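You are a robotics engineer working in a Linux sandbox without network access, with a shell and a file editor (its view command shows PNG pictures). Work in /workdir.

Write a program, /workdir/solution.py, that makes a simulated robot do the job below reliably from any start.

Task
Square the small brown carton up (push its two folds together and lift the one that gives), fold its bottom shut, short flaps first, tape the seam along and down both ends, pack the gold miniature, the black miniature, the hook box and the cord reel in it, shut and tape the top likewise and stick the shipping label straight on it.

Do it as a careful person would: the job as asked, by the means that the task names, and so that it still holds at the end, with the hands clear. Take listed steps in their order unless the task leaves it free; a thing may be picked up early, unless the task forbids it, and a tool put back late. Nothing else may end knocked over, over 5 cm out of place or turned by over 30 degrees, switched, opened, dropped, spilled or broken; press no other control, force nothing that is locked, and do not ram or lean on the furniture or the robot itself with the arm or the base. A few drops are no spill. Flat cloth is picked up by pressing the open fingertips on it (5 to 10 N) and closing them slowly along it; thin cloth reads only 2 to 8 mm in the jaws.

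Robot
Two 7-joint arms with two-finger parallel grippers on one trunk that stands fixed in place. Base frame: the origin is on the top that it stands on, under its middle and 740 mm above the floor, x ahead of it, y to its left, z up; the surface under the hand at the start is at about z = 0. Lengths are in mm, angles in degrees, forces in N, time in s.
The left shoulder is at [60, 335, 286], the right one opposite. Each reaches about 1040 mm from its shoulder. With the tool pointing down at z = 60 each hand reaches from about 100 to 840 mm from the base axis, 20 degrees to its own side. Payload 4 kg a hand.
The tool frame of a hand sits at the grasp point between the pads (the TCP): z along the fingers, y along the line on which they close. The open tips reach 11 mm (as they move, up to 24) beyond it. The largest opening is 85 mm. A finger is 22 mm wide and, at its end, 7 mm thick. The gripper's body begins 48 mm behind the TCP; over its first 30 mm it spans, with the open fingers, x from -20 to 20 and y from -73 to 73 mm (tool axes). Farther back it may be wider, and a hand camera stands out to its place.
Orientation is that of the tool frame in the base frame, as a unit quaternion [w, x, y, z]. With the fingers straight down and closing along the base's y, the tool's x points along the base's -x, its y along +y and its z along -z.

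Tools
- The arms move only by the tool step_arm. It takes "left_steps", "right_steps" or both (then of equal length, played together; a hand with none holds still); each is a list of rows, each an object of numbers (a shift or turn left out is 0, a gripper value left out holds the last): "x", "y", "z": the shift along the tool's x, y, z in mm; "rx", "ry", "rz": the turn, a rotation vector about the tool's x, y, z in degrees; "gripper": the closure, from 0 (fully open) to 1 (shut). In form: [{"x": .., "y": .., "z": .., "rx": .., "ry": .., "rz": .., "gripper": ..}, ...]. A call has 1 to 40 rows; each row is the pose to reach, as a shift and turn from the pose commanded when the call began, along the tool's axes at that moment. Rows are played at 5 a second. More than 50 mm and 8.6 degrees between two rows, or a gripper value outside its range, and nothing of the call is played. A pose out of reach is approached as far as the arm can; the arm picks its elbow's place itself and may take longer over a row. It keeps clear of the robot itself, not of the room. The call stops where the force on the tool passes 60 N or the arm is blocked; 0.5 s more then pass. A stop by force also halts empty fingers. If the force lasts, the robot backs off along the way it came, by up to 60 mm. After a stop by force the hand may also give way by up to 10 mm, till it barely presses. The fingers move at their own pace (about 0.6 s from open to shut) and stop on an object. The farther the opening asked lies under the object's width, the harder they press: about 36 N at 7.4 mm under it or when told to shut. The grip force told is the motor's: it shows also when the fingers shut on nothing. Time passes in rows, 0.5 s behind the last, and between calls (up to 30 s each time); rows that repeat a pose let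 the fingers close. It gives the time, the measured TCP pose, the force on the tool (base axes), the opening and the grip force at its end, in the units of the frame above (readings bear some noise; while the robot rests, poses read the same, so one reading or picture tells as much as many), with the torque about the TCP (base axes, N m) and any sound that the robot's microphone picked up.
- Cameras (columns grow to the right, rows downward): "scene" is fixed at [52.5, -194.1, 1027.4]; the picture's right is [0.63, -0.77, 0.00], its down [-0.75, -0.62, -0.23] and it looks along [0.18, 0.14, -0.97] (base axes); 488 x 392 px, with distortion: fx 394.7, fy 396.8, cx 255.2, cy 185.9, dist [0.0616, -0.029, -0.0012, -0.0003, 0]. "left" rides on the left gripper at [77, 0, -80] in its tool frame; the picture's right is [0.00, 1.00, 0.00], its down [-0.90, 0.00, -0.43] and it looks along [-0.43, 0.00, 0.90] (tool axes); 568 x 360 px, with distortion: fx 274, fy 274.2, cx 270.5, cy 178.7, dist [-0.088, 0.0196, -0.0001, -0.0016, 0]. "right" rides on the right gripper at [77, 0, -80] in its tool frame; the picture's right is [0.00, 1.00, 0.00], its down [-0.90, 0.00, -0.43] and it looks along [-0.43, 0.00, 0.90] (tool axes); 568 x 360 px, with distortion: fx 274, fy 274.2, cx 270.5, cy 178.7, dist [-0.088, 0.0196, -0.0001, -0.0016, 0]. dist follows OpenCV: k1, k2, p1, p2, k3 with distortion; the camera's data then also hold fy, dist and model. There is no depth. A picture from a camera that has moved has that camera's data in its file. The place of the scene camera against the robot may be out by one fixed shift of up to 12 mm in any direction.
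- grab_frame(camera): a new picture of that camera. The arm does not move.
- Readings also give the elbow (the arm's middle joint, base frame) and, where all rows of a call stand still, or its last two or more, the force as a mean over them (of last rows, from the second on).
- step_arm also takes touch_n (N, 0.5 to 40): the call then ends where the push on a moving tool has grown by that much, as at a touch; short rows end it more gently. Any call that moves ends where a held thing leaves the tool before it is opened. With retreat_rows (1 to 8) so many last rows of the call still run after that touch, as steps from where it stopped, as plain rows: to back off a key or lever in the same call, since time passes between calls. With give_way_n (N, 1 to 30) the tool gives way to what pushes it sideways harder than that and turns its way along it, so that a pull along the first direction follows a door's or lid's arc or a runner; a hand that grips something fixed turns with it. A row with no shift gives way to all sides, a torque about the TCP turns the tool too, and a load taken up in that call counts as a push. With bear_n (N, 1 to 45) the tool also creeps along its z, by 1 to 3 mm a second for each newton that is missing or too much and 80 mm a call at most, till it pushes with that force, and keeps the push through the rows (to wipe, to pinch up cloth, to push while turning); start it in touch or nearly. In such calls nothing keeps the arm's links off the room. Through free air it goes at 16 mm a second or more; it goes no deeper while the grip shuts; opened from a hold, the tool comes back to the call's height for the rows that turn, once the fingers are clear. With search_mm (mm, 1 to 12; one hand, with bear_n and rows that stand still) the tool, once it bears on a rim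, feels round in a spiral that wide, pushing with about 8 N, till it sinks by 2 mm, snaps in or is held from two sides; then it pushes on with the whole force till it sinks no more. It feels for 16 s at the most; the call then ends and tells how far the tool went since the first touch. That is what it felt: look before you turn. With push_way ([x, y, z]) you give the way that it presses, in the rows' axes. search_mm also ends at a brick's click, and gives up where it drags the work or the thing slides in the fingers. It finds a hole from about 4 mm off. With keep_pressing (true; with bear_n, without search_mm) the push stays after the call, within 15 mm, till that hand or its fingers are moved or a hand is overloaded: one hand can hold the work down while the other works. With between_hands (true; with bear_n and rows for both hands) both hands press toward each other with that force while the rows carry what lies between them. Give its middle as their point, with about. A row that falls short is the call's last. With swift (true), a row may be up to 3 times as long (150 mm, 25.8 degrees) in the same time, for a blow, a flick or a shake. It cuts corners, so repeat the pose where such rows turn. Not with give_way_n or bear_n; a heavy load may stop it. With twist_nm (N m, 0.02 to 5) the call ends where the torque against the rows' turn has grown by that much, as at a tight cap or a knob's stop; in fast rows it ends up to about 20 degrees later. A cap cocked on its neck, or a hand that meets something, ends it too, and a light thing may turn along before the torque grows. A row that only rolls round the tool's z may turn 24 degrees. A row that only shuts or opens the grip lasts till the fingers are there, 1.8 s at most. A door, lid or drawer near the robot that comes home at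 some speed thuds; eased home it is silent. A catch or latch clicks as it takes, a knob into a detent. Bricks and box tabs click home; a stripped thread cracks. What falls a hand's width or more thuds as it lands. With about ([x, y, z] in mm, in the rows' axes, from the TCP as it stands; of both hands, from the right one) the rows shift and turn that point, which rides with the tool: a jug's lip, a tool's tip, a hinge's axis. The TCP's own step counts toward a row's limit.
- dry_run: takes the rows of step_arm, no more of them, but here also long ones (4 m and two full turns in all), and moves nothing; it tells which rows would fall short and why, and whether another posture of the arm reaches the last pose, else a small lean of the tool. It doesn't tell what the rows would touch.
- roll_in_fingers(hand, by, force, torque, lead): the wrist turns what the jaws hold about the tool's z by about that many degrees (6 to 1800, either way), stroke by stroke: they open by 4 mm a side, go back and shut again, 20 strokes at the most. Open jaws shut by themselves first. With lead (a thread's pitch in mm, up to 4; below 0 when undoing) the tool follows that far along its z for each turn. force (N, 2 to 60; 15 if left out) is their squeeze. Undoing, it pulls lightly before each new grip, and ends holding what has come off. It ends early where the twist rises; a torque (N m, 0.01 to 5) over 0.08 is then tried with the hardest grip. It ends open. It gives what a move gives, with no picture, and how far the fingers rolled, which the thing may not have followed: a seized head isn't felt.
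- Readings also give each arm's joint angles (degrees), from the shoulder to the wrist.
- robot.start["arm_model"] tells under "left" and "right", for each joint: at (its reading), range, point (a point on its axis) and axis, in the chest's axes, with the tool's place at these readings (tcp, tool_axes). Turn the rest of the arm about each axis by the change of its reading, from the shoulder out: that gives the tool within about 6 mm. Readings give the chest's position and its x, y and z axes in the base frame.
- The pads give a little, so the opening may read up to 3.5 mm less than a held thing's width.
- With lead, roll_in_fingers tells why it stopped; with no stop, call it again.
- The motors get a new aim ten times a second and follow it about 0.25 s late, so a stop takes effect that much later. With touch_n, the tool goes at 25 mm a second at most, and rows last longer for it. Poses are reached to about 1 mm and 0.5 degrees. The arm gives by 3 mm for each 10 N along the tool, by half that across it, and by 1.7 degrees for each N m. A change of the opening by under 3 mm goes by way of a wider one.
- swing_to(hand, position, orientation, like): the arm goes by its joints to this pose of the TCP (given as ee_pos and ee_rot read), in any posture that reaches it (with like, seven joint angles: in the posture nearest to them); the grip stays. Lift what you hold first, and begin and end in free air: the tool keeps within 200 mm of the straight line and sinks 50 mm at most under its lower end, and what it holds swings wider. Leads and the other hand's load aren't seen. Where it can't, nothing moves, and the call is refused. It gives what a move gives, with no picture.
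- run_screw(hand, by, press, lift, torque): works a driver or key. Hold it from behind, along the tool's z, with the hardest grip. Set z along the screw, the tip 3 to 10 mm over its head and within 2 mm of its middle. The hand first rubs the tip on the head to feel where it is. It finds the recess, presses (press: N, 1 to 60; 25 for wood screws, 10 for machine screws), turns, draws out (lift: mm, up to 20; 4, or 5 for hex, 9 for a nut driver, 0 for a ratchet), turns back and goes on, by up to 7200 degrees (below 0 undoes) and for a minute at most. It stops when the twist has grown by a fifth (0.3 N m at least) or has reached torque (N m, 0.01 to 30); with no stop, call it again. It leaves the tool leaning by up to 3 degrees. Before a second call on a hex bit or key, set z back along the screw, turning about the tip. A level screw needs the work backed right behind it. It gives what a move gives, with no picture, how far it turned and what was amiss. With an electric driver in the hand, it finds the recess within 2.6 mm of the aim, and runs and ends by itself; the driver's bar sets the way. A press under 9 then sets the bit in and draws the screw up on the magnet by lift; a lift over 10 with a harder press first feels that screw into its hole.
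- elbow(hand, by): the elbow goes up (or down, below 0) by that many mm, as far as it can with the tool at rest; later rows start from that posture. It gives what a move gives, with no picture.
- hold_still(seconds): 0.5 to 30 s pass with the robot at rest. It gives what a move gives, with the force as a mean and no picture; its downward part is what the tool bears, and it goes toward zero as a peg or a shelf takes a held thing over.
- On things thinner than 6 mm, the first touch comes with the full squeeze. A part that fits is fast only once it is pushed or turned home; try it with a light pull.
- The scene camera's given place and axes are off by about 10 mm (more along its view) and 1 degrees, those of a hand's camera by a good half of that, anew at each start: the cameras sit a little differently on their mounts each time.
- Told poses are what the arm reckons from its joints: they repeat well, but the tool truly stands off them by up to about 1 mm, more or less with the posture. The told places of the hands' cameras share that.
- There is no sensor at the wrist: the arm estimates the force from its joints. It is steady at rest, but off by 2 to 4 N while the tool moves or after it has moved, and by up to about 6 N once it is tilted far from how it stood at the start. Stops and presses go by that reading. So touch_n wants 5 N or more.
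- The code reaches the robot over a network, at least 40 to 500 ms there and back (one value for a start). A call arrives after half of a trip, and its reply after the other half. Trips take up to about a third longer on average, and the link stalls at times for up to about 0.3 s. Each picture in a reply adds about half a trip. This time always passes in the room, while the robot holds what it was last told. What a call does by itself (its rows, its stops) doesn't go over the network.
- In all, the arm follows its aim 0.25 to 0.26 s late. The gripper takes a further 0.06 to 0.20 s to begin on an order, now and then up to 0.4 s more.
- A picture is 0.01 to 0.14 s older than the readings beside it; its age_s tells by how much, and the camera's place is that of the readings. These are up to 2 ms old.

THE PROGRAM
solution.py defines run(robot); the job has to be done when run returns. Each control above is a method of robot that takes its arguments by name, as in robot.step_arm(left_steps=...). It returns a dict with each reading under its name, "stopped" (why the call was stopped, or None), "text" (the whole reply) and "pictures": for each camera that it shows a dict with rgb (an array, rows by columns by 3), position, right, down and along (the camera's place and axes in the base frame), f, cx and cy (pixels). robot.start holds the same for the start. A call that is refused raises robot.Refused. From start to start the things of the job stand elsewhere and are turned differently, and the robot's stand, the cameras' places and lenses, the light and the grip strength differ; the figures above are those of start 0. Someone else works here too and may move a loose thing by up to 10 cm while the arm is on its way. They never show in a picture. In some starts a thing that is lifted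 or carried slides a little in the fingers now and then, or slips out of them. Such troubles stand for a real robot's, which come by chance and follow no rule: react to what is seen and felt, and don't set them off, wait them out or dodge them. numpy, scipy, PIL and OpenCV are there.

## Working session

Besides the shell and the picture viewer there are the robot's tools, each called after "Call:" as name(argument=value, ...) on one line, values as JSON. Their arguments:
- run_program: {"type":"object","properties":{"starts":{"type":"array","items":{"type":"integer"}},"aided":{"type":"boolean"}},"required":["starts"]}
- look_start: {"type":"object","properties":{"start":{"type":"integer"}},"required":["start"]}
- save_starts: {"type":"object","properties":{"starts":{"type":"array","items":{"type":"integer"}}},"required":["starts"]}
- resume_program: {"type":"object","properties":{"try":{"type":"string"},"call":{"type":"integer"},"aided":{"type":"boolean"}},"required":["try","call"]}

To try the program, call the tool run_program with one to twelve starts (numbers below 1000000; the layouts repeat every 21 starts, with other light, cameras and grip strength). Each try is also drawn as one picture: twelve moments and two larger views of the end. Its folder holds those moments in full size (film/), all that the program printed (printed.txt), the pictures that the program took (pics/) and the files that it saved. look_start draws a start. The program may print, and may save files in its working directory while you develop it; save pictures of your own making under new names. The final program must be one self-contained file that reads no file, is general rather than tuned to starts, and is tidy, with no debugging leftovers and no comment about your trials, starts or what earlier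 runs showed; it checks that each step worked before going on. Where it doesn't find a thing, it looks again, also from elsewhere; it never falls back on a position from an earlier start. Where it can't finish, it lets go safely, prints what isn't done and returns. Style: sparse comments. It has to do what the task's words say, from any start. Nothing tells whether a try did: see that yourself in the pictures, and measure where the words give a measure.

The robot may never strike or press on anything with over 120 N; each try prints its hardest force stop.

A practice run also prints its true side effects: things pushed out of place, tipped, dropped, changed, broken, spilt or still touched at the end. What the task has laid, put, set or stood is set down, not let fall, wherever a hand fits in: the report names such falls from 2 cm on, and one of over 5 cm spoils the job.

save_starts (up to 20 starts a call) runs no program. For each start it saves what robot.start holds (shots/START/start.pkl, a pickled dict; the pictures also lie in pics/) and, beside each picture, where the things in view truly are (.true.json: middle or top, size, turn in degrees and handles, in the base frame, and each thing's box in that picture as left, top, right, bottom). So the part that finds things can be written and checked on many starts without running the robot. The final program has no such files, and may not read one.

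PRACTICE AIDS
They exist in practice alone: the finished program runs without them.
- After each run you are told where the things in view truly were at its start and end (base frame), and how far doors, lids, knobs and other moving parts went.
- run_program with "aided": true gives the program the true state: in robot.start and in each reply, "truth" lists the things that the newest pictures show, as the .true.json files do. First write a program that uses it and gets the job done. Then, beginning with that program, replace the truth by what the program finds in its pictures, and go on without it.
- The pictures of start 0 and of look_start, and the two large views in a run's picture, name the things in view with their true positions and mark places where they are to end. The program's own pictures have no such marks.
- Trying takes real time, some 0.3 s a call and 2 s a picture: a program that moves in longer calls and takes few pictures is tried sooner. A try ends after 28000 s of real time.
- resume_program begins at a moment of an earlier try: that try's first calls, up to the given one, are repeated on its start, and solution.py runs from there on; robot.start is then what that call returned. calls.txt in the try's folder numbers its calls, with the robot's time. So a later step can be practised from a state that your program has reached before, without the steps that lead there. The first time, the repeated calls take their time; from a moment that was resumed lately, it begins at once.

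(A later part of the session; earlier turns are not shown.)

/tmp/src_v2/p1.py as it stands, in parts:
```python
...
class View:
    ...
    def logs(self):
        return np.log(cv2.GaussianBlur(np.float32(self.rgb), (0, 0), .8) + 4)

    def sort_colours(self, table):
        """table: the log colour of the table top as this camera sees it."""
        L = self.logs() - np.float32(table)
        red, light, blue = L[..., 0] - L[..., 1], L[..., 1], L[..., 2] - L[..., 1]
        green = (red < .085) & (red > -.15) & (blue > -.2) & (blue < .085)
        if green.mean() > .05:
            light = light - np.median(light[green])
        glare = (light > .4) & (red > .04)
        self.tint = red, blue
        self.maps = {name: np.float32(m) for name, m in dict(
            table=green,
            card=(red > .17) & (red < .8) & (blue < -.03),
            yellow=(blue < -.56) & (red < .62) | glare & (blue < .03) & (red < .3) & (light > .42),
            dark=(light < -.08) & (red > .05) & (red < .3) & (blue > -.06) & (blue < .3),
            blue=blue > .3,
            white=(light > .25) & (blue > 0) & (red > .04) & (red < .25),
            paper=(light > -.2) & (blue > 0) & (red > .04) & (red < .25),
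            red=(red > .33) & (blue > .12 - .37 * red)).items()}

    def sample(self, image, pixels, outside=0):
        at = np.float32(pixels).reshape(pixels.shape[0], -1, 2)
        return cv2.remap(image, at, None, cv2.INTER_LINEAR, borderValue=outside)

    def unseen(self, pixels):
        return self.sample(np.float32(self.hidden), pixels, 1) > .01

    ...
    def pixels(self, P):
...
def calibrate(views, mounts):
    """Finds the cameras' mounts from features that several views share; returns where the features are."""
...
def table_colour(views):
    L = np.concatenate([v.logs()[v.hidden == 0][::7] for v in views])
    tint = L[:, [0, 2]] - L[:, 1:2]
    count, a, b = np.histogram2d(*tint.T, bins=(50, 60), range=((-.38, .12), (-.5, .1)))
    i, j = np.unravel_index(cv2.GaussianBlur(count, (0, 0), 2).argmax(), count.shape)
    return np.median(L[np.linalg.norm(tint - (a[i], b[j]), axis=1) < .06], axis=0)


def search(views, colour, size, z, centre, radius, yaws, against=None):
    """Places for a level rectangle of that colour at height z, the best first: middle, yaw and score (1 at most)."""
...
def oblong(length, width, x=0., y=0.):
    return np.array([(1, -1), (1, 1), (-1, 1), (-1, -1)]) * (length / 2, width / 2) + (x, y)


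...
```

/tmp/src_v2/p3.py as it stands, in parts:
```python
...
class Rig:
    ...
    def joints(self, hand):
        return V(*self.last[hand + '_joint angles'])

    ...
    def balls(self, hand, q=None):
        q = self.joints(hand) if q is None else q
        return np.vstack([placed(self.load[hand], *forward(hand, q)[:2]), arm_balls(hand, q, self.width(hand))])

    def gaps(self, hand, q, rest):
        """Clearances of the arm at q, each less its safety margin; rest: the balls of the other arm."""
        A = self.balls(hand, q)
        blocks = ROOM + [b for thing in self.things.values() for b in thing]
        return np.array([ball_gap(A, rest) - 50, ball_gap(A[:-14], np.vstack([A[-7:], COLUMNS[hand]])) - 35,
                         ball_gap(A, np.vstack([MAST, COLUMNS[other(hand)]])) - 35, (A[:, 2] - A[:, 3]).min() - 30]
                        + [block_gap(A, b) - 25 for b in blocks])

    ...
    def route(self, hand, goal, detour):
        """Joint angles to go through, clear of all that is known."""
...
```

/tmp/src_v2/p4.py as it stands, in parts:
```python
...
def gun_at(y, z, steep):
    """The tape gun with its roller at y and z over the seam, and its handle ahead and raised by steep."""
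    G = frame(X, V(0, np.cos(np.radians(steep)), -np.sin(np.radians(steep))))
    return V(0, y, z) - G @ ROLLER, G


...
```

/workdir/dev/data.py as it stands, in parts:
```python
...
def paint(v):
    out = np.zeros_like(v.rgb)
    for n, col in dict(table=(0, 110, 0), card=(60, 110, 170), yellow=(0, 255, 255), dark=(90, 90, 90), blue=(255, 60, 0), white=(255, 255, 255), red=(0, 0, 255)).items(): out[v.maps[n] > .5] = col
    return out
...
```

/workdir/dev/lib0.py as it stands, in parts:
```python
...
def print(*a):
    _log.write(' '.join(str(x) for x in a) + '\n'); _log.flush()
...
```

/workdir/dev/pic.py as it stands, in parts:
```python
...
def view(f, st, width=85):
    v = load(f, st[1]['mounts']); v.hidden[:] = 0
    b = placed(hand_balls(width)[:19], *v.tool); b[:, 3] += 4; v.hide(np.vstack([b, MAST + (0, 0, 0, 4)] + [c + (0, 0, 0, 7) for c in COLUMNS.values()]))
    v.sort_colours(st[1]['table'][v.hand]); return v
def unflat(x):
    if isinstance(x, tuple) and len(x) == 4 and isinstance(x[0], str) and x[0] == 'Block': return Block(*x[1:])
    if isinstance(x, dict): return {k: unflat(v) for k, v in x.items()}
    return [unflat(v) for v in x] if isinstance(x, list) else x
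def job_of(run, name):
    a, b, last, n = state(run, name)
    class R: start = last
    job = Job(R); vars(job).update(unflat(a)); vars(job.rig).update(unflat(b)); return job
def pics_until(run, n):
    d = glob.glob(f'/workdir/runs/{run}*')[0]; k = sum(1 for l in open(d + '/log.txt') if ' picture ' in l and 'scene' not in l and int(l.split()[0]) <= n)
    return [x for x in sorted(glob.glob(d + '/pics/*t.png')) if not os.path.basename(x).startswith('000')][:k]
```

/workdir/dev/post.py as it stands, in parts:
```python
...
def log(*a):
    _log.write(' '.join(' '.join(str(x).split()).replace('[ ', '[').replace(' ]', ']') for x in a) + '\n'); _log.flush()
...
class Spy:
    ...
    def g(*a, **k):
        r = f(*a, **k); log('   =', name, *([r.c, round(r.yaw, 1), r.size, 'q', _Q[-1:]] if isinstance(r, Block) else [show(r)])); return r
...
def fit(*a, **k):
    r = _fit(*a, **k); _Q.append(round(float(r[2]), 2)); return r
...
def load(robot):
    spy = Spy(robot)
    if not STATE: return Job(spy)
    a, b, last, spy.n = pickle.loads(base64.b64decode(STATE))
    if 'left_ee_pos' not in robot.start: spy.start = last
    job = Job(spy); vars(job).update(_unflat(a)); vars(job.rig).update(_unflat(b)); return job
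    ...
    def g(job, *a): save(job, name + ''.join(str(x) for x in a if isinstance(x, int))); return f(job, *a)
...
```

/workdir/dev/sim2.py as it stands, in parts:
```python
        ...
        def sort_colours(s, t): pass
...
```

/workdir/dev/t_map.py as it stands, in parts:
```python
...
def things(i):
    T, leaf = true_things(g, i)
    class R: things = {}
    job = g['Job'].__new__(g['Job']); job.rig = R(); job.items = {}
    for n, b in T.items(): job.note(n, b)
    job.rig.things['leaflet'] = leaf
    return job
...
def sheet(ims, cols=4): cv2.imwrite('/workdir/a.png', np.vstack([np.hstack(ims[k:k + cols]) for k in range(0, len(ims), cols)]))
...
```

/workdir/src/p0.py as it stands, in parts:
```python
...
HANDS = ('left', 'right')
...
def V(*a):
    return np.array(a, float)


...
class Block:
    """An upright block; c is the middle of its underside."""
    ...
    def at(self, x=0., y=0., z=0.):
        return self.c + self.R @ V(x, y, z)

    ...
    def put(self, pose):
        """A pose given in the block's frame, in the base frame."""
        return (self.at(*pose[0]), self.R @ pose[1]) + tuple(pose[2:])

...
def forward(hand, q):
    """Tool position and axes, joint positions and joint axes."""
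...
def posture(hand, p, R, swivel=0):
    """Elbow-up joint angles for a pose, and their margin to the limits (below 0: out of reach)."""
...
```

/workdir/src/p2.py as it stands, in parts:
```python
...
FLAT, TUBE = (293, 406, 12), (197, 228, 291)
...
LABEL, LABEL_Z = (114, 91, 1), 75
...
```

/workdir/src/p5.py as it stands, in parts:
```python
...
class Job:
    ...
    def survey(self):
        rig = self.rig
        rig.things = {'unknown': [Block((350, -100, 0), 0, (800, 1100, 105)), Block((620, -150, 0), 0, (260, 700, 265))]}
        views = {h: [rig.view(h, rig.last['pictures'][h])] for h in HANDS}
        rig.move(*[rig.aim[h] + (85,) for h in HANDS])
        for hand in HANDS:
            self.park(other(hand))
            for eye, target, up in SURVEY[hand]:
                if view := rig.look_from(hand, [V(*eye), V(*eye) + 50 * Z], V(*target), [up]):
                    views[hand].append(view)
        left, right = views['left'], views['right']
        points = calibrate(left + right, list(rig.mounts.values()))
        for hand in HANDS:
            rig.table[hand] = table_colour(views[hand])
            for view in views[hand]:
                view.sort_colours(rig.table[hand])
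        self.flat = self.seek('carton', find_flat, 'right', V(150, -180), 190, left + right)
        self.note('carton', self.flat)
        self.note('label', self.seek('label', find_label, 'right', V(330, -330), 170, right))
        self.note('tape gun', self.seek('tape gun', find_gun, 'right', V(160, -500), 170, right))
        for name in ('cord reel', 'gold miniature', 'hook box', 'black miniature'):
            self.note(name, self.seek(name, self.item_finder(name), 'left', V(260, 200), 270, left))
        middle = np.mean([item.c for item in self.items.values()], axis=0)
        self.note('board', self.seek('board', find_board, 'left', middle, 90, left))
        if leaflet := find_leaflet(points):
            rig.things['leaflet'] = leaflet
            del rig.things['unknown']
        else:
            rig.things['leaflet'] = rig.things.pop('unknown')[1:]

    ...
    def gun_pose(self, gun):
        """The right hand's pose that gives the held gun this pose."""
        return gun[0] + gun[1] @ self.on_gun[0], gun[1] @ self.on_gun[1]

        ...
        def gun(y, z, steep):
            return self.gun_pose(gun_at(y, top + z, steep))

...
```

```bash
cd /workdir; cat > /tmp/a8.py <<'E'
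exec(open('/workdir/dev/pic.py').read())
fs=[f for f in sorted(glob.glob('/workdir/runs/066_start56/pics/*t.png'))]
m={h:np.zeros(6) for h in HANDS}; vs=[load(f,m) for f in fs]
L=[v for v in vs if v.hand=='left'][:6]; R=[v for v in vs if v.hand=='right']
print(len(L),len(R)); calibrate(L+R[:6],list(m.values())); t=table_colour(R[:6]); print(t*10)
for v in R: v.sort_colours(t)
lab=Block((320,-266,75),-3,LABEL)
for v in R:
    u=v.pixels(np.array([lab.at(x,y) for x,y in ((-50,0),(0,41),(0,-41),(52,30))]))[None]
    lg=v.logs()-t; g=v.maps['table']>.5
    print(v.name,[np.round(v.sample(np.float32(k),u)[0]*100).astype(int).tolist() for k in (v.tint[0],v.tint[1],lg[...,1]-np.median(lg[...,1][g]))])
print(search(R[:6],'white',LABEL,75,V(330,-330),170,range(-90,90,5),'table'), fit(R[:6],[(oblong(*LABEL[:2]),75,75,'white',None)],lab.c,-3))
sheet([x for v in (R[2],R[4],R[7]) for x in (v.rgb[...,::-1],paint(v))],3,.8)
E
python3 /tmp/a8.py
```

```text
5 11
[48.7 48.9 47.2]
000_right [[0, 0, 0, 4], [0, 0, 0, 9], [0, 0, 0, 57]]
020_right [[3, 2, 2, 2], [15, 17, 17, 16], [64, 66, 66, 65]]
024_right [[3, 2, 2, 5], [11, 13, 10, 10], [66, 67, 67, 59]]
030_right [[2, 2, 2, 4], [16, 17, 17, 14], [73, 73, 72, 70]]
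032_right [[3, 2, 2, 4], [12, 13, 11, 11], [76, 78, 78, 74]]
036_right [[3, 2, 2, 5], [13, 14, 9, 12], [43, 45, 44, 36]]
039_right [[3, 2, 2, 3], [16, 17, 16, 15], [74, 76, 76, 74]]
042_right [[3, 2, 2, 3], [15, 17, 17, 16], [66, 67, 67, 66]]
046_right [[3, 2, 2, 3], [15, 16, 15, 11], [62, 64, 64, 61]]
049_right [[4, 2, 2, 3], [12, 16, 10, 13], [84, 89, 89, 85]]
051_right [[3, 2, 2, 3], [16, 17, 17, 15], [69, 70, 71, 67]]
[(array([ 324., -258.,    0.]), 5, np.float32(0.2705805)), (array([ 267., -264.,    0.]), 0, np.float32(0.14014414)), (array([ 177., -258.,    0.]), -35, np.float32(0.004979762)), (array([ 207., -213.,    0.]), 75, np.float32(0.0026309742))] (array([ 317.3, -277.8,    0. ]), np.float64(4.667404303280569), np.float64(0.1686046511627907))
```

View /workdir/m0.png

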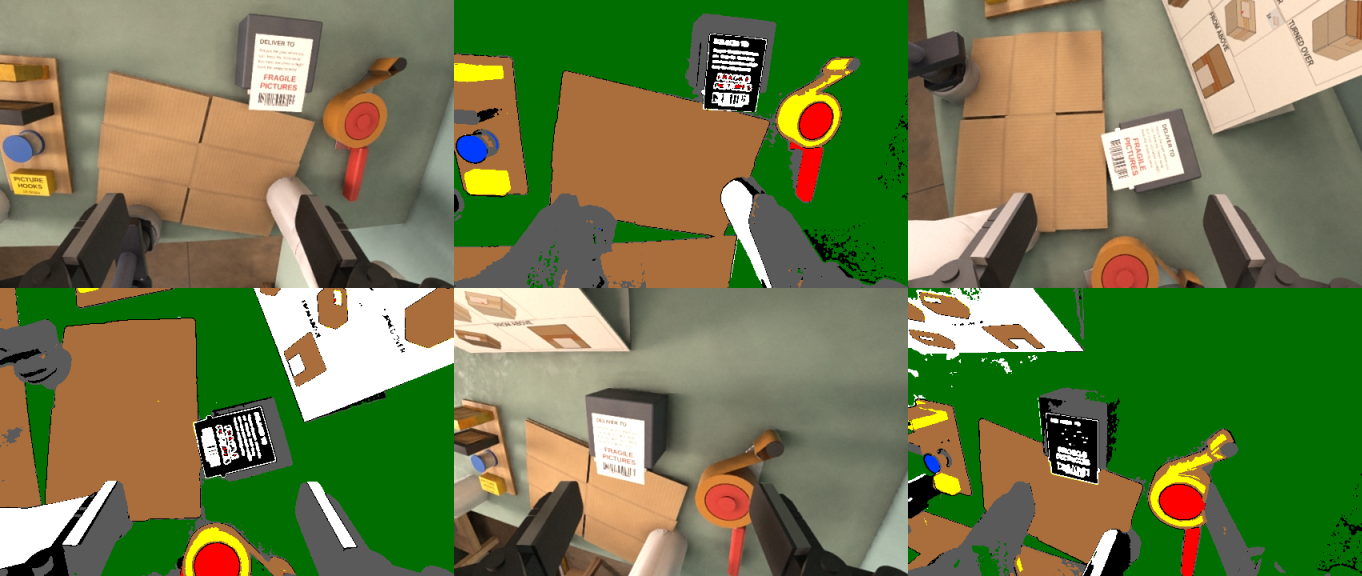

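```bash
cd /workdir; cat > /tmp/a9.py <<'E'
import re,glob,numpy as np
for d in sorted(glob.glob('/workdir/runs/066*')):
    b=None; out=[]
    for l in open(d+'/log.txt'):
        m=re.search(r'body\[(-?\d+),(-?\d+),(-?\d+)\]/(-?\d+)',l)
        if m: b=list(map(float,m.groups()))
        m=re.match(r'= find_box \[(\S+) (\S+) \S+\] (\S+) .*q \[(\S+)\]',l)
        if m:
            x,y,yaw,q=map(float,m.groups()); t=np.radians(b[3]-90); s=1 if b[2]>100 else -1
            out.append(f"{x-(b[0]-s*97*np.cos(t)):.0f},{y-(b[1]-s*97*np.sin(t)):.0f},{yaw-b[3]+90:.0f}({q*100:.0f})")
    print(d[-2:],*out)
E
python3 /tmp/a9.py
cat > /tmp/a10.py <<'E'
exec(open('/workdir/dev/pic.py').read())
import re
rows=[]
for d in sorted(glob.glob('/workdir/runs/06[236]*')):
    run=os.path.basename(d)
    if not glob.glob(d+'/state_1_*'): continue
    st=pickle.load(open(glob.glob(d+'/state_1_*')[0],'rb')); job=unflat(st[0])
    k=sum(1 for l in open(d+'/log.txt') if ' picture ' in l and int(l.split()[0])<=st[3])
    fs=[x for x in sorted(glob.glob(d+'/pics/*t.png')) if not os.path.basename(x).startswith('000')][:k]
    vs=[view(f,st) for f in fs]; lab,gun,flat,it=job['label'],job['gun'],job['flat'],job['items']
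    def top(b): return [b.at(x*b.size[0],y*b.size[1],b.size[2]) for x in (-.3,0,.3) for y in (-.2,.2)]
    sets={'label':('right',[lab.at(x,y) for x,y in ((-52,0),(0,42),(0,-42),(53,30),(53,-30),(30,42))],'white'),'flat':('right',top(flat),'card'),
          'hub':('right',[gun.at(36+x,9+y,53) for x,y in ((25,0),(-25,0),(0,25),(0,-25))],'red'),'gold':('left',top(it['gold miniature']),'yellow'),'black':('left',top(it['black miniature']),'dark'),'hook':('left',[it['hook box'].at(x,y,26) for x in (-31,31) for y in (-18,0,18)],'yellow'),'reel':('left',[it['cord reel'].at(x,y,37) for x,y in ((18,0),(-18,0),(0,18),(0,-18))],'blue')}
    s=run[4:].replace('start','')
    for n,(h,P,c) in sets.items():
        A=[]
        for v in vs:
            if v.hand!=h: continue
            u=v.pixels(np.array(P))[None]; ok=~v.unseen(u)[0]; lg=v.logs()[...,1]; g=v.maps['table']>.5
            if ok.sum()>2: A.append([np.median(v.sample(np.float32(m),u)[0][ok]) for m in (v.tint[0],v.tint[1],lg-np.median(lg[g]))]+[v.sample(v.maps[c],u)[0][ok].mean()])
        A=np.array(A); s+=f" {n[:3]} {np.round(np.median(A[:,:3],0)*100).astype(int).tolist()}{A[:,3].mean()*100:.0f}".replace(', ',',')
    print(s)
E
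python3 /tmp/a10.py
```

```text
42 -1,6,0(68) 1,10,-1(56) 1,3,0(23) -1,2,-1(71) -1,2,-0(72) 0,3,0(69) -0,4,0(67) 0,5,1(66)
43 -1,3,0(69) -0,8,-0(72) -0,5,-0(22) -1,3,0(80) -1,4,0(77) -1,5,0(72) -1,2,-0(69) 0,3,0(72)
45 -1,3,0(65) 0,3,0(59) -1,3,0(71) -1,5,0(69) -1,4,0(67) -1,4,0(66) -1,4,0(67) 0,4,0(70)
46 -0,1,-0(67) 1,8,-1(62) 1,7,-2(22) -1,2,-0(69) 0,2,0(80) 0,4,1(67) 0,4,1(66) 0,3,0(60)
49 -1,4,0(62) 0,3,0(55) -0,4,-0(22) -0,2,-0(69) -1,2,-0(68) 0,4,1(66) -1,4,1(64) 0,3,0(65)
51 -2,3,0(65) 1,9,-1(62)
52 -0,5,0(63) -0,4,0(53) -0,2,0(41) -0,3,1(65) -1,2,0(72) 0,4,1(65) 0,4,0(66) 0,3,0(66)
53 0,3,0(61) 0,2,-0(60) 1,2,0(22) -0,3,0(66) -0,4,0(65) -0,3,-0(77) -0,3,-0(61) 1,4,0(68)
55 -2,4,0(66) -1,3,0(61) -1,3,0(21) -1,3,0(64) -1,3,0(73) -0,4,1(63) -2,4,0(61) -1,3,0(61)
56
58 -2,7,0(62) 0,9,-1(62) -0,5,-1(25) -0,3,0(58) -1,3,-0(71) -0,3,0(77) -0,3,0(58) 1,3,0(68)
59 -1,3,0(65) 0,8,-1(62) -0,3,-0(18) 0,3,0(69) -1,3,-0(70) -1,4,0(63) -1,3,-0(69) -1,5,1(62)
0 lab [11,11,77]100 fla [32,-22,8]100 hub [119,-5,-81]100 gol [43,-97,-55]100 bla [16,8,-95]100 hoo [27,-105,32]97 ree [-31,63,-42]100
1 lab [8,14,63]100 fla [29,-22,12]100 hub [113,-4,-80]100 gol [40,-104,-27]100 bla [16,7,-101]100 hoo [19,-80,32]88 ree [-25,57,-33]100
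5 lab [10,10,71]100 fla [33,-23,7]100 hub [117,-5,-86]100 gol [30,-80,37]96 bla [15,8,-69]100 hoo [26,-66,37]88 ree [-16,54,-27]100
6 lab [9,11,64]100 fla [31,-23,3]100 hub [116,-5,-77]100 gol [41,-97,-5]100 bla [16,7,-72]100 hoo [23,-78,33]100 ree [-22,58,-27]100
10 lab [9,11,54]100 fla [30,-21,6]100 hub [104,-2,-72]100 gol [38,-95,2]100 bla [18,6,-65]100 hoo [21,-85,29]99 ree [-29,59,-12]100
11 lab [9,11,77]100 fla [32,-23,24]100 hub [116,-6,-68]100 gol [30,-88,27]96 bla [13,10,-61]100 hoo [20,-88,37]94 ree [-29,59,-25]100
14 lab [10,12,84]100 fla [33,-23,19]100 hub [121,-7,-75]100 gol [34,-87,22]100 bla [17,7,-76]100 hoo [25,-76,39]86 ree [-16,54,-36]100
15 lab [9,12,61]100 fla [30,-22,3]100 hub [113,-3,-84]100 gol [37,-96,-4]92 bla [16,5,-47]100 hoo [19,-76,31]87 ree [-18,53,-24]100
2 lab [9,13,69]100 fla [31,-23,13]100 hub [110,-3,-70]100 gol [41,-112,-7]96 bla [18,4,-58]84 hoo [19,-76,35]96 ree [-20,55,-19]100
21 lab [10,12,70]100 fla [32,-22,5]100 hub [113,-1,-83]100 gol [41,-93,-6]100 bla [19,6,-51]100 hoo [26,-92,30]96 ree [-16,56,-32]100
22 lab [10,12,75]100 fla [33,-22,19]100 hub [112,-3,-75]100 gol [40,-99,-26]100 bla [16,8,-92]100 hoo [24,-88,36]98 ree [-25,59,-30]100
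27 lab [10,11,65]100 fla [32,-22,2]100 hub [114,-4,-76]100 gol [41,-98,-7]100 bla [17,7,-75]100 hoo [23,-77,33]96 ree [-23,59,-28]100
3 lab [8,15,59]100 fla [30,-22,2]100 hub [112,-4,-85]100 gol [35,-92,7]100 bla [16,8,-51]100 hoo [20,-79,32]67 ree [-17,55,-29]100
4 lab [7,12,65]100 fla [32,-22,7]100 hub [110,-4,-73]100 gol [39,-91,5]96 bla [16,7,-69]100 hoo [21,-74,41]81 ree [-13,52,-29]100
7 lab [10,11,67]100 fla [32,-23,7]100 hub [118,-5,-84]100 gol [42,-99,-9]100 bla [16,7,-51]92 hoo [24,-97,40]100 ree [-21,57,-22]100
8 lab [10,12,67]100 fla [31,-23,7]100 hub [115,-5,-75]100 gol [41,-99,-9]94 bla [16,7,-84]100 hoo [22,-99,33]96 ree [-27,59,-25]100
42 lab [9,10,69]100 fla [32,-23,4]100 hub [117,-6,-90]100 gol [44,-95,-19]100 bla [18,6,-52]100 hoo [26,-96,33]96 ree [-20,57,-29]100
43 lab [10,13,69]100 fla [32,-23,12]100 hub [120,-7,-84]100 gol [43,-107,-32]100 bla [17,7,-99]100 hoo [25,-95,36]96 ree [-23,59,-29]100
45 lab [8,12,67]100 fla [32,-22,3]100 hub [116,-4,-90]100 gol [41,-108,-8]100 bla [19,5,-55]100 hoo [21,-95,39]88 ree [-20,59,-29]100
46 lab [10,12,60]100 fla [30,-22,9]100 hub [111,-5,-80]100 gol [40,-100,-13]92 bla [16,6,-77]100 hoo [17,-55,32]50 ree [-16,52,-33]100
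49 lab [9,11,69]100 fla [32,-23,7]100 hub [116,-5,-82]100 gol [42,-103,-9]100 bla [16,7,-52]95 hoo [24,-94,38]97 ree [-21,57,-24]100
51 lab [8,13,54]100 fla [30,-21,7]100 hub [113,-4,-77]100 gol [41,-98,-24]100 bla [16,7,-91]100 hoo [19,-73,35]80 ree [-17,51,-20]100
52 lab [12,8,60]100 fla [32,-22,5]100 hub [112,-3,-74]100 gol [44,-105,-5]100 bla [20,3,-69]100 hoo [27,-99,26]100 ree [-27,59,-21]100
53 lab [10,11,75]100 fla [33,-23,14]100 hub [113,-4,-73]100 gol [20,-46,54]92 bla [14,10,-37]75 hoo [25,-102,33]97 ree [-17,54,-21]100
55 lab [10,10,70]100 fla [32,-22,4]100 hub [115,-6,-79]100 gol [41,-96,3]100 bla [17,6,-75]100 hoo [25,-101,34]95 ree [-16,53,-17]100
58 lab [9,10,71]100 fla [32,-23,9]100 hub [117,-6,-73]100 gol [41,-93,-15]100 bla [16,8,-83]98 hoo [21,-60,37]84 ree [-16,55,-43]100
59 lab [9,12,71]100 fla [30,-21,12]100 hub [109,-2,-67]100 gol [43,-103,-24]100 bla [14,8,-79]100 hoo [21,-90,31]96 ree [-27,60,-32]100
```

```bash
cd /workdir; python3 - <<'E'
p='/workdir/src/p1.py'; s=open(p).read()
a="""        green = (red < .085) & (red > -.15) & (blue > -.2) & (blue < .085)
"""
assert a in s
s=s.replace(a,"""        burnt = self.rgb.min(2) > 205
        green = (red < .085) & (red > -.15) & (blue > -.2) & (blue < .085) & ~burnt
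        neutral = (blue > 0) & (red < .25) & ((red > .04) | (red > -.02) & (blue > .085)) | burnt
""")
s=s.replace("white=(light > .25) & (blue > 0) & (red > .04) & (red < .25),","white=neutral & (light > .25),").replace("paper=(light > -.2) & (blue > 0) & (red > .04) & (red < .25),","paper=neutral & (light > -.2),")
open(p,'w').write(s)
E
python3 /tmp/a8.py | tail -1 | cut -c1-400
cat > /tmp/a11.py <<'E'
exec(open('/workdir/dev/pic.py').read())
job=job_of('066_start58','tape199'); rig=job.rig; top=199
pose=job.box.put(job.gun_pose(gun_at(TUBE[1]/2+50,top+30,82)))
q,m=posture('right',*pose,-40); rest=rig.balls('left'); q0=rig.joints('right')
names=['other','self','mast','table']+['bracket','rwall','bwall','shelf']+[k for k,t in rig.things.items() for b in t]
print(q0,q)
for k in np.linspace(0,1,11):
    qq=q0+(q-q0)*k; g=rig.gaps('right',qq,rest); print(round(k,1),forward('right',qq)[0],[(names[i],round(g[i])) for i in np.argsort(g)[:3]])
for r in range(8):
    r=rig.route('right',q,False)
    if r: print([(forward('right',x)[0],x) for x in r[:-1]])
E
python3 /tmp/a11.py
```

```text
[(array([ 321., -264.,    0.]), 0, np.float32(0.8416203)), (array([ 270., -258.,    0.]), -10, np.float32(0.3114336)), (array([ 372., -270.,    0.]), 75, np.float32(0.17370115)), (array([ 177., -258.,    0.]), -35, np.float32(0.00714575))] (array([ 320.9, -265.5,    0. ]), np.float64(-2.4271676006279255), np.float64(0.972972972972973))
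[-17.9  -7.8  -0.6 109.5  -0.5  78.4  17.7] [ 25.7  41.1 -40.   49.4 -19.1 111.8 -65.4]
0.0 [ 300.  -400.6  329.4] [('leaflet', 49), ('leaflet', 55), ('leaflet', 68)]
0.1 [ 333.1 -358.9  339.2] [('leaflet', 12), ('leaflet', 26), ('leaflet', 30)]
0.2 [ 358.8 -309.8  347.2] [('leaflet', -2), ('leaflet', 10), ('leaflet', 19)]
0.3 [ 375.4 -255.5  354.4] [('leaflet', -7), ('leaflet', 1), ('leaflet', 17)]
0.4 [ 382.3 -198.3  361.3] [('leaflet', -7), ('leaflet', 3), ('leaflet', 18)]
0.5 [ 379.4 -141.   368.9] [('leaflet', 2), ('leaflet', 18), ('leaflet', 26)]
0.6 [367.6 -85.8 377.5] [('leaflet', 24), ('carton', 27), ('other', 34)]
0.7 [348.3 -34.8 387.6] [('carton', -5), ('other', 35), ('shelf', 51)]
0.8 [323.4  10.5 399.1] [('carton', -32), ('other', 43), ('shelf', 55)]
0.9 [295.2  49.2 411.9] [('carton', -7), ('other', 45), ('shelf', 60)]
1.0 [265.9  81.  425.3] [('carton', 21), ('other', 34), ('shelf', 68)]
[(array([ 348.1, -249.2,  401.2]), array([-15.8,  -1.1, -17.8,  91.6, -12.8,  91.7,  15.7])), (array([382.9, -77.8, 399.4]), array([ 12.5,  12.5, -16. ,  78.6, -14.1,  88.5,  -1.8]))]
```

```bash
cd /workdir; wc -l src/*.py; cat src/p0.py src/p3.py
```

```text
  208 src/p0.py
  239 src/p1.py
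  145 src/p2.py
  233 src/p3.py
  203 src/p4.py
  752 src/p5.py
 1780 total
"""Makes up the small brown carton, packs it, tapes it and labels it. Lengths in mm, angles in degrees."""
import re
from contextlib import suppress
from heapq import heappop, heappush
from itertools import combinations, product

import cv2
import numpy as np
from scipy.optimize import least_squares
from scipy.spatial.transform import Rotation

X, Y, Z = np.eye(3)
HANDS = ('left', 'right')


class Trouble(Exception):
    pass


class Slipped(Trouble):
    pass


# ---------------------------------------------------------------- geometry

def V(*a):
    return np.array(a, float)


def unit(v):
    return v / np.linalg.norm(v, axis=-1, keepdims=True)


def rot(axis, deg):
    x, y, z = unit(axis)
    K = np.array([[0, -z, y], [z, 0, -x], [-y, x, 0]])
    return np.eye(3) + np.sin(np.radians(deg)) * K + (1 - np.cos(np.radians(deg))) * K @ K


def rvec(R):
    return np.degrees(Rotation.from_matrix(R).as_rotvec())


def rmat(v):
    return Rotation.from_rotvec(np.radians(v)).as_matrix()


def slerp(R0, R1, k):
    return R0 @ rmat(k * rvec(R0.T @ R1))


def frame(z, x):
    z = unit(z)
    x = unit(x - z * (x @ z))
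    return np.column_stack([x, np.cross(z, x), z])


def heading(v):
    return np.degrees(np.arctan2(v[1], v[0]))


def wrap(deg, period=360):
    return (deg + period / 2) % period - period / 2


def ground(p, z=0.):
    return V(p[0], p[1], z)


class Block:
    """An upright block; c is the middle of its underside."""

    def __init__(self, c, yaw, size):
        self.c, self.yaw, self.size = V(*c), float(yaw), V(*size)
        self.R = rot(Z, yaw)

    def at(self, x=0., y=0., z=0.):
        return self.c + self.R @ V(x, y, z)

    def part(self, x, y, size, z=0.):
        return Block(self.at(x, y, z), self.yaw, size)

    def put(self, pose):
        """A pose given in the block's frame, in the base frame."""
        return (self.at(*pose[0]), self.R @ pose[1]) + tuple(pose[2:])

    def corners(self):
        return self.c + np.array(list(product((-.5, .5), (-.5, .5), (0, 1)))) * self.size @ self.R.T

    def distance(self, P):
        d = np.abs((P - self.at(z=self.size[2] / 2)) @ self.R) - self.size / 2
        return np.linalg.norm(np.maximum(d, 0), axis=-1) + np.minimum(d.max(-1), 0)

    def gap(self, other):
        axes = np.hstack([self.R, other.R])
        a, b = self.corners() @ axes, other.corners() @ axes
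        return np.maximum(a.min(0) - b.max(0), b.min(0) - a.max(0)).max()

    def off(self, other, period=360):
        """How far the corners are from those of the same block elsewhere."""
        turn = np.radians(abs(wrap(self.yaw - other.yaw, period)))
        return np.linalg.norm(self.c - other.c) + turn * self.size[:2].max() / 2


def between(a, b, k):
    return Block(a.c + (b.c - a.c) * k, a.yaw + (b.yaw - a.yaw) * k, a.size)


# ---------------------------------------------------------------- the arms

JOINTS = np.array([[60, 330, 157.6], [60, 335.4, 285.9], [60, 341.8, 496.3], [60, 335.4, 706.6],
                   [60, 329, 915], [60, 328.8, 1021], [60, 328.7, 1188.4], [60, 328.7, 1330.5]])
AXES = np.array([-Z, Y, Z, Y, Z, Y, Z])
LOW, HIGH = V(-175, -126, -175, 2, -175, -117, -175), V(175, 126, 175, 145, 175, 117, 175)
SIDE = {'left': 1, 'right': -1}
CAMERA = V(77, 0, -80)


def forward(hand, q):
    """Tool position and axes, joint positions and joint axes."""
    mirror = V(1, SIDE[hand], 1)
    P, A = JOINTS * mirror, AXES * mirror * SIDE[hand]
    R, p, points, axes = np.eye(3), P[0], [], []
    for j in range(7):
        points.append(p)
        axes.append(R @ A[j])
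        R = R @ rot(A[j], q[j])
        p = p + R @ (P[j + 1] - P[j])
    return p, R * V(-1, -1, 1), np.array(points), np.array(axes)


def inverse(hand, p, R, q):
    """Joint angles near q, with its third joint kept, and the error left."""
    q = V(*q)
    for _ in range(50):
        p1, R1, points, axes = forward(hand, q)
        e = np.r_[(p - p1) / 300, np.radians(rvec(R @ R1.T))]
        if np.abs(e).max() < 3e-4:
            break
        J = np.vstack([np.cross(axes, p1 - points).T / 300, axes.T])
        J[:, 2] = 0
        dq = J.T @ np.linalg.solve(J @ J.T + 3e-4 * np.eye(6), e)
        q += np.degrees(dq * min(1, .5 / (np.abs(dq).max() + 1e-9)))
        q[[0, 4, 6]] = wrap(q[[0, 4, 6]])
    return q, np.abs(e).max()


def posture(hand, p, R, swivel=0):
    """Elbow-up joint angles for a pose, and their margin to the limits (below 0: out of reach)."""
    wrist = p - 309.5 * R[:, 2] - JOINTS[1] * V(1, SIDE[hand], 1)
    for q5, q7 in ((0, 90), (0, -90), (70, 0), (-70, 0)):
        q, error = inverse(hand, p, R, [-SIDE[hand] * heading(wrist), 20, swivel, 110, q5, 50, q7])
        if abs(q[4]) > 90:
            q[4:] = wrap(q[4] + 180), -q[5], wrap(q[6] + 180)
        if error < 1e-3:
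            return q, np.minimum(q - LOW, HIGH - q).min()
    return q, -90.


def reach(width):
    """How far the fingertips stand out beyond the TCP."""
    return np.interp(width, [0, 20, 45, 65, 85], [24, 23.7, 21.5, 17.5, 11])


def hand_balls(width):
    """The hand as balls (x, y, z, radius) in the tool frame; the first twelve are the fingertips."""
    r, k = reach(width), 43 + .12 * width
    balls = [(x, s * (width / 2 + 4), r - d, 5.5) for d in (5, 18, 32) for s in (-1, 1) for x in (-6, 6)]
    balls += [(0, s * (width / 2 + 12), r - 48, 14) for s in (-1, 1)]
    balls += [(0, y * k, -65, 20) for y in (-1, -.5, 0, .5, 1)]
    balls += [(80, 0, -88, 19), (55, 0, -105, 16), (42, 20, -152, 25), (42, -20, -152, 25)]
    return np.array(balls + [(0, 0, z, 42) for z in (-105, -140, -180, -225, -270)] + [(0, 0, -309, 50)])


def placed(balls, p, R):
    return np.c_[p + balls[:, :3] @ R.T, balls[:, 3]]


def arm_balls(hand, q, width):
    """Hand, then six balls of the forearm, then the elbow and seven of the upper arm."""
    p, R, J, _ = forward(hand, q)
    links = [np.r_[J[5] + (J[3] - J[5]) * t, 44] for t in np.linspace(.15, .85, 6)] + [np.r_[J[3], 58]]
    links += [np.r_[J[3] + (J[1] - J[3]) * t, 46] for t in np.linspace(.12, .88, 7)]
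    return np.vstack([placed(hand_balls(width), p, R), links])


def touching(point, R, out, width=0.):
    """Pose and opening at which the foremost edge of the fingertips meets a surface (normal: out) at point."""
    k = np.clip(R.T @ out / .06, -1, 1)
    return point - R @ V(-11 * k[0], -(7 + width / 2) * k[1], reach(width)), R, width


def rolling(point, R, out, width=0.):
    """Like touching, but the fingertips roll over the surface as it turns, and don't slide."""
    k = np.clip(R.T @ out / .06, -1, 1)
    edge = R @ V(-11 * k[0], -(7 + width / 2) * k[1], 0)
    along = edge - out * (edge @ out)
    return touching(point + along * np.linalg.norm(edge) / max(np.linalg.norm(along), 1e-6), R, out, width)


def shifted(pose, by):
    return (pose[0] + by,) + tuple(pose[1:])


def looking(eye, target, up):
    """The pose whose camera sits at eye and looks at target, with the picture's top toward up."""
    R = frame(target - eye, up) @ rot(Y, 25.46)
    return eye - R @ CAMERA, R


# ---------------------------------------------------------------- moving and looking

MAST = np.array([(0, 0, z, 52) for z in (10, 45)] + [(x, 0, 101, 26) for x in (50, 25, 0, -25, -50)]
                + [(-.2 * z, 0, 110 + z, 20) for z in range(0, 700, 25)])
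BRACKET = Block((14, 0, 92), 0, (120, 48, 19))
COLUMNS = {h: np.array([(60, 330 * SIDE[h], z, 48) for z in range(65, 300, 28)]) for h in HANDS}
ROOM = [BRACKET, Block((300, -800, 0), 0, (2000, 200, 2000)), Block((850, 0, 0), 0, (200, 2000, 2000)),
        Block((630, 0, 785), 0, (600, 2000, 600))]
NOTHING = np.zeros((0, 4))


def other(hand):
    return HANDS[hand == 'left']


def ball_gap(A, B):
    return (np.linalg.norm(A[:, None, :3] - B[:, :3], axis=2) - A[:, 3:] - B[:, 3]).min()


def block_gap(balls, block):
    return (block.distance(balls[:, :3]) - balls[:, 3]).min()


class Rig:
    """The robot, what it was last told, what it carries and what stands round it."""

    def __init__(self, robot):
        self.robot, self.last = robot, robot.start
        self.aim = {h: self.pose(h) for h in HANDS}
        self.load = {h: NOTHING for h in HANDS}
        self.mounts = {h: np.zeros(6) for h in HANDS}
        self.table, self.things = {}, {}
        self.random = np.random.default_rng(0)

    def pose(self, hand):
        w, x, y, z = self.last[hand + '_ee_rot']
        return V(*self.last[hand + '_ee_pos']), Rotation.from_quat([x, y, z, w]).as_matrix()

    def joints(self, hand):
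        return V(*self.last[hand + '_joint angles'])

    def width(self, hand):
        return self.last[hand + '_grip_width']

    def give(self, hand, point=(0, 0, 0)):
        """How far a point of the tool is pushed from where it was told to be."""
        (p, R), (p0, R0) = self.pose(hand), self.aim[hand]
        return p - p0 + (R - R0) @ point

    def balls(self, hand, q=None):
        q = self.joints(hand) if q is None else q
        return np.vstack([placed(self.load[hand], *forward(hand, q)[:2]), arm_balls(hand, q, self.width(hand))])

    def gaps(self, hand, q, rest):
        """Clearances of the arm at q, each less its safety margin; rest: the balls of the other arm."""
        A = self.balls(hand, q)
        blocks = ROOM + [b for thing in self.things.values() for b in thing]
        return np.array([ball_gap(A, rest) - 50, ball_gap(A[:-14], np.vstack([A[-7:], COLUMNS[hand]])) - 35,
                         ball_gap(A, np.vstack([MAST, COLUMNS[other(hand)]])) - 35, (A[:, 2] - A[:, 3]).min() - 30]
                        + [block_gap(A, b) - 25 for b in blocks])

    def clearance(self, hand, q):
        return self.gaps(hand, q, self.balls(other(hand))).min()

    def move(self, left=None, right=None, v=40, w=7.5, hold=0, within=None, **options):
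        """Goes straight through poses (place, axes[, opening]), by v mm and w degrees a row at most.

        Returns False if a touch that was asked for ended the move."""
        ways = {h: way if isinstance(way, list) else [way] for h, way in zip(HANDS, (left, right)) if way is not None}
        if within:
            ways = {h: [within.put(pose) for pose in way] for h, way in ways.items()}
        rows = [{h: self.aim[h] for h in ways}]
        for k in range(max(map(len, ways.values()))):
            begin, end = rows[-1], {h: way[min(k, len(way) - 1)] for h, way in ways.items()}
            n = int(max(max(np.linalg.norm(end[h][0] - begin[h][0]) / v,
                            np.linalg.norm(rvec(begin[h][1].T @ end[h][1])) / w) for h in ways) - 1e-6) + 1
            rows += [{h: (begin[h][0] + (end[h][0] - begin[h][0]) * i / n, slerp(begin[h][1], end[h][1], i / n)) + end[h][2:]
                      for h in ways} for i in range(1, n + 1)]
        rows, failures = rows[1:] + rows[-1:] * hold, 0
        while rows:
            steps = {h + '_steps': [self.row(h, row[h]) for row in rows[:40]] for h in ways}
            try:
                self.last = self.robot.step_arm(**steps, **options)
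            except self.robot.Refused as refusal:
                raise Trouble(f'a move was refused: {refusal}')
            stopped = self.last['stopped']
            short = re.findall(r'(left|right) hand out of reach[^:]*: row (\d+)', self.last['text'])
            done = int(short[0][1]) if short else min(len(rows), 40)
            resting = {h: self.aim[h] for h in HANDS if h not in ways}
            self.aim.update({h: rows[done - 1][h][:2] for h in ways})
            self.aim.update({h: self.pose(h) for h in HANDS if stopped or h in dict(short)})
            if short and not stopped:
                failures += 1
                if failures > 3 or any(np.linalg.norm(self.aim[h][0] - rows[done - 1][h][0]) > 15 for h in ways):
                    raise Trouble(f'the {short[0][0]} hand fell short')
            if not stopped:
                rows = rows[done:]
            elif self.let_go(stopped):
                rest = rows[max(int(re.search(r'row (\d+)', stopped)[1]) - 1, 0):]
                return self.move(**resting, **{h: [row[h] for row in rest] for h in ways}, v=48, w=8.4, **options)
            elif 'touch_n' in options:
                return False
            else:
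                raise Trouble(f'the arm was stopped {stopped}')
            if any(np.linalg.norm(self.give(h)) > 25 for h in ways):
                self.aim.update({h: self.pose(h) for h in ways})
                raise Trouble('the arms were in each other\'s way')
        return True

    def both(self, pairs, **options):
        return self.move(*map(list, zip(*pairs)), **options)

    def go(self, hand, way, **options):
        return self.move(**{hand: way}, **options)

    def grip(self, hand, width):
        self.go(hand, self.aim[hand] + (width,), hold=2)
        return self.width(hand)

    def row(self, hand, pose):
        p, R = self.aim[hand]
        row = dict(zip(('x', 'y', 'z', 'rx', 'ry', 'rz'), np.r_[R.T @ (pose[0] - p), rvec(R.T @ pose[1])].tolist()))
        if len(pose) > 2:
            row['gripper'] = float(np.clip(1 - pose[2] / 85, 0, 1))
        return row

    def let_go(self, stopped):
        """Whether a stop only tells that the fingers came off something that they weren't carrying."""
        if 'held thing left' not in stopped:
            return False
        for hand in HANDS:
            if len(self.load[hand]) and other(hand) + ' hand' not in stopped:
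                raise Slipped(f'the load slipped out of the {hand} hand')
        return True

    def swing(self, hand, q, pose=None):
        p, R = pose[:2] if pose else forward(hand, q)[:2]
        x, y, z, w = Rotation.from_matrix(R).as_quat().tolist()
        self.last = self.robot.swing_to(hand=hand, position=p.tolist(), orientation=[w, x, y, z], like=q.tolist())
        stopped = self.last['stopped']
        self.aim.update({h: self.pose(h) for h in HANDS} if stopped else {hand: (p, R)})
        if stopped and not self.let_go(stopped):
            raise Trouble(f'the arm was stopped {stopped}')
        if stopped:
            self.swing(hand, q, pose)

    def route(self, hand, goal, detour):
        """Joint angles to go through, clear of all that is known."""
        start, rest = self.joints(hand), self.balls(other(hand))
        need = np.minimum(0, np.minimum(self.gaps(hand, start, rest), self.gaps(hand, goal, rest)) - 3)

        def free(q):
            return (np.minimum(LOW, start) <= q).all() and (q <= np.maximum(HIGH, start)).all() and (self.gaps(hand, q, rest) >= need).all()

        def joined(a, b):
            ks = np.linspace(0, 1, int(np.abs(b - a).max() / 3) + 2)[1:-1]
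            return all(free(a + (b - a) * k) for k in self.random.permutation(ks))

        def cost(a, b):
            return np.linalg.norm((a - b) * (1, 1, .8, 1, .5, .5, .3))

        if not detour and joined(start, goal):
            return [goal]
        nodes = [start, goal]
        for q, by in product((start, goal), (70 * Z, 150 * Z, 250 * Z, V(90, 0, 90))):
            p, R = forward(hand, q)[:2]
            nodes.append(inverse(hand, p + by, R, q)[0])
        for spread in np.linspace(5, 35, 110):
            a, b = self.random.choice(10, 2, replace=False)
            nodes.append(nodes[a] + (nodes[b] - nodes[a]) * self.random.random() + self.random.normal(0, spread, 7))
        nodes = nodes[:2] + [q for q in nodes[2:] if free(q)]
        heap, done = [(0, 0, [0])], set()
        while heap:
            _, length, path = heappop(heap)
            if path[-1] in done or path == [0, 1] or path[1:] and not joined(nodes[path[-2]], nodes[path[-1]]):
                continue
            if path[-1] == 1:
                return [nodes[k] for k in path[1:]]
            done.add(path[-1])
            for k in set(range(len(nodes))) - done:
                further = length + cost(nodes[path[-1]], nodes[k]) + 10
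                heappush(heap, (further + cost(nodes[k], goal), further, path + [k]))

    def travel(self, hand, pose, swivel=0):
        """Goes to a pose through free air, ending in the arm's usual posture."""
        goal, margin = posture(hand, *pose[:2], swivel)
        if margin < 0:
            raise Trouble(f'a place is out of reach of the {hand} hand')
        for attempt in range(5):
            try:
                for q in self.route(hand, goal, attempt > 1) or ():
                    start = self.joints(hand)
                    n = int(np.abs(q - start)[:6].max() / (20 if attempt else 50)) + 1
                    for k in range(1, n + 1):
                        self.swing(hand, start + (q - start) * k / n, pose if q is goal and k == n else None)
                    if q is goal:
                        return
            except self.robot.Refused:
                pass
        raise Trouble(f'the {hand} arm found no way')

    def view(self, hand, picture):
        view = View(picture, self.mounts[hand])
        fingers = placed(hand_balls(self.width(hand))[:19], *self.pose(hand))
        view.hide(np.vstack([fingers + (0, 0, 0, 4), self.balls(other(hand)) + (0, 0, 0, 8), MAST + (0, 0, 0, 4)]
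                            + [c + (0, 0, 0, 7) for c in COLUMNS.values()]))
        if hand in self.table:
            view.sort_colours(self.table[hand])
        return view

    def look(self, hand):
        return self.view(hand, self.robot.grab_frame(camera=hand)['pictures'][hand])

    def look_past_fingers(self, hand):
        if self.width(hand) < 80 and not len(self.load[hand]):
            self.grip(hand, 85)
        return self.look(hand)

    def look_from(self, hand, eyes, target, ups=(X, Y, -Y, -X)):
        """A view of target from the first of the eyes that the camera can get to, or None."""
        for eye in eyes:
            options = []
            for up in ups:
                if np.linalg.norm(np.cross(unit(target - eye), unit(up))) > .4:
                    pose = looking(eye, target, up)
                    q, margin = posture(hand, *pose)
                    if margin > 6 and self.clearance(hand, q) > -5:
                        options.append((np.linalg.norm((q - self.joints(hand)) * (1, 1, 1, 1, 1, 1, .5)), pose))
            if options:
                self.travel(hand, min(options, key=lambda o: o[0])[1])
                return self.look_past_fingers(hand)
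```

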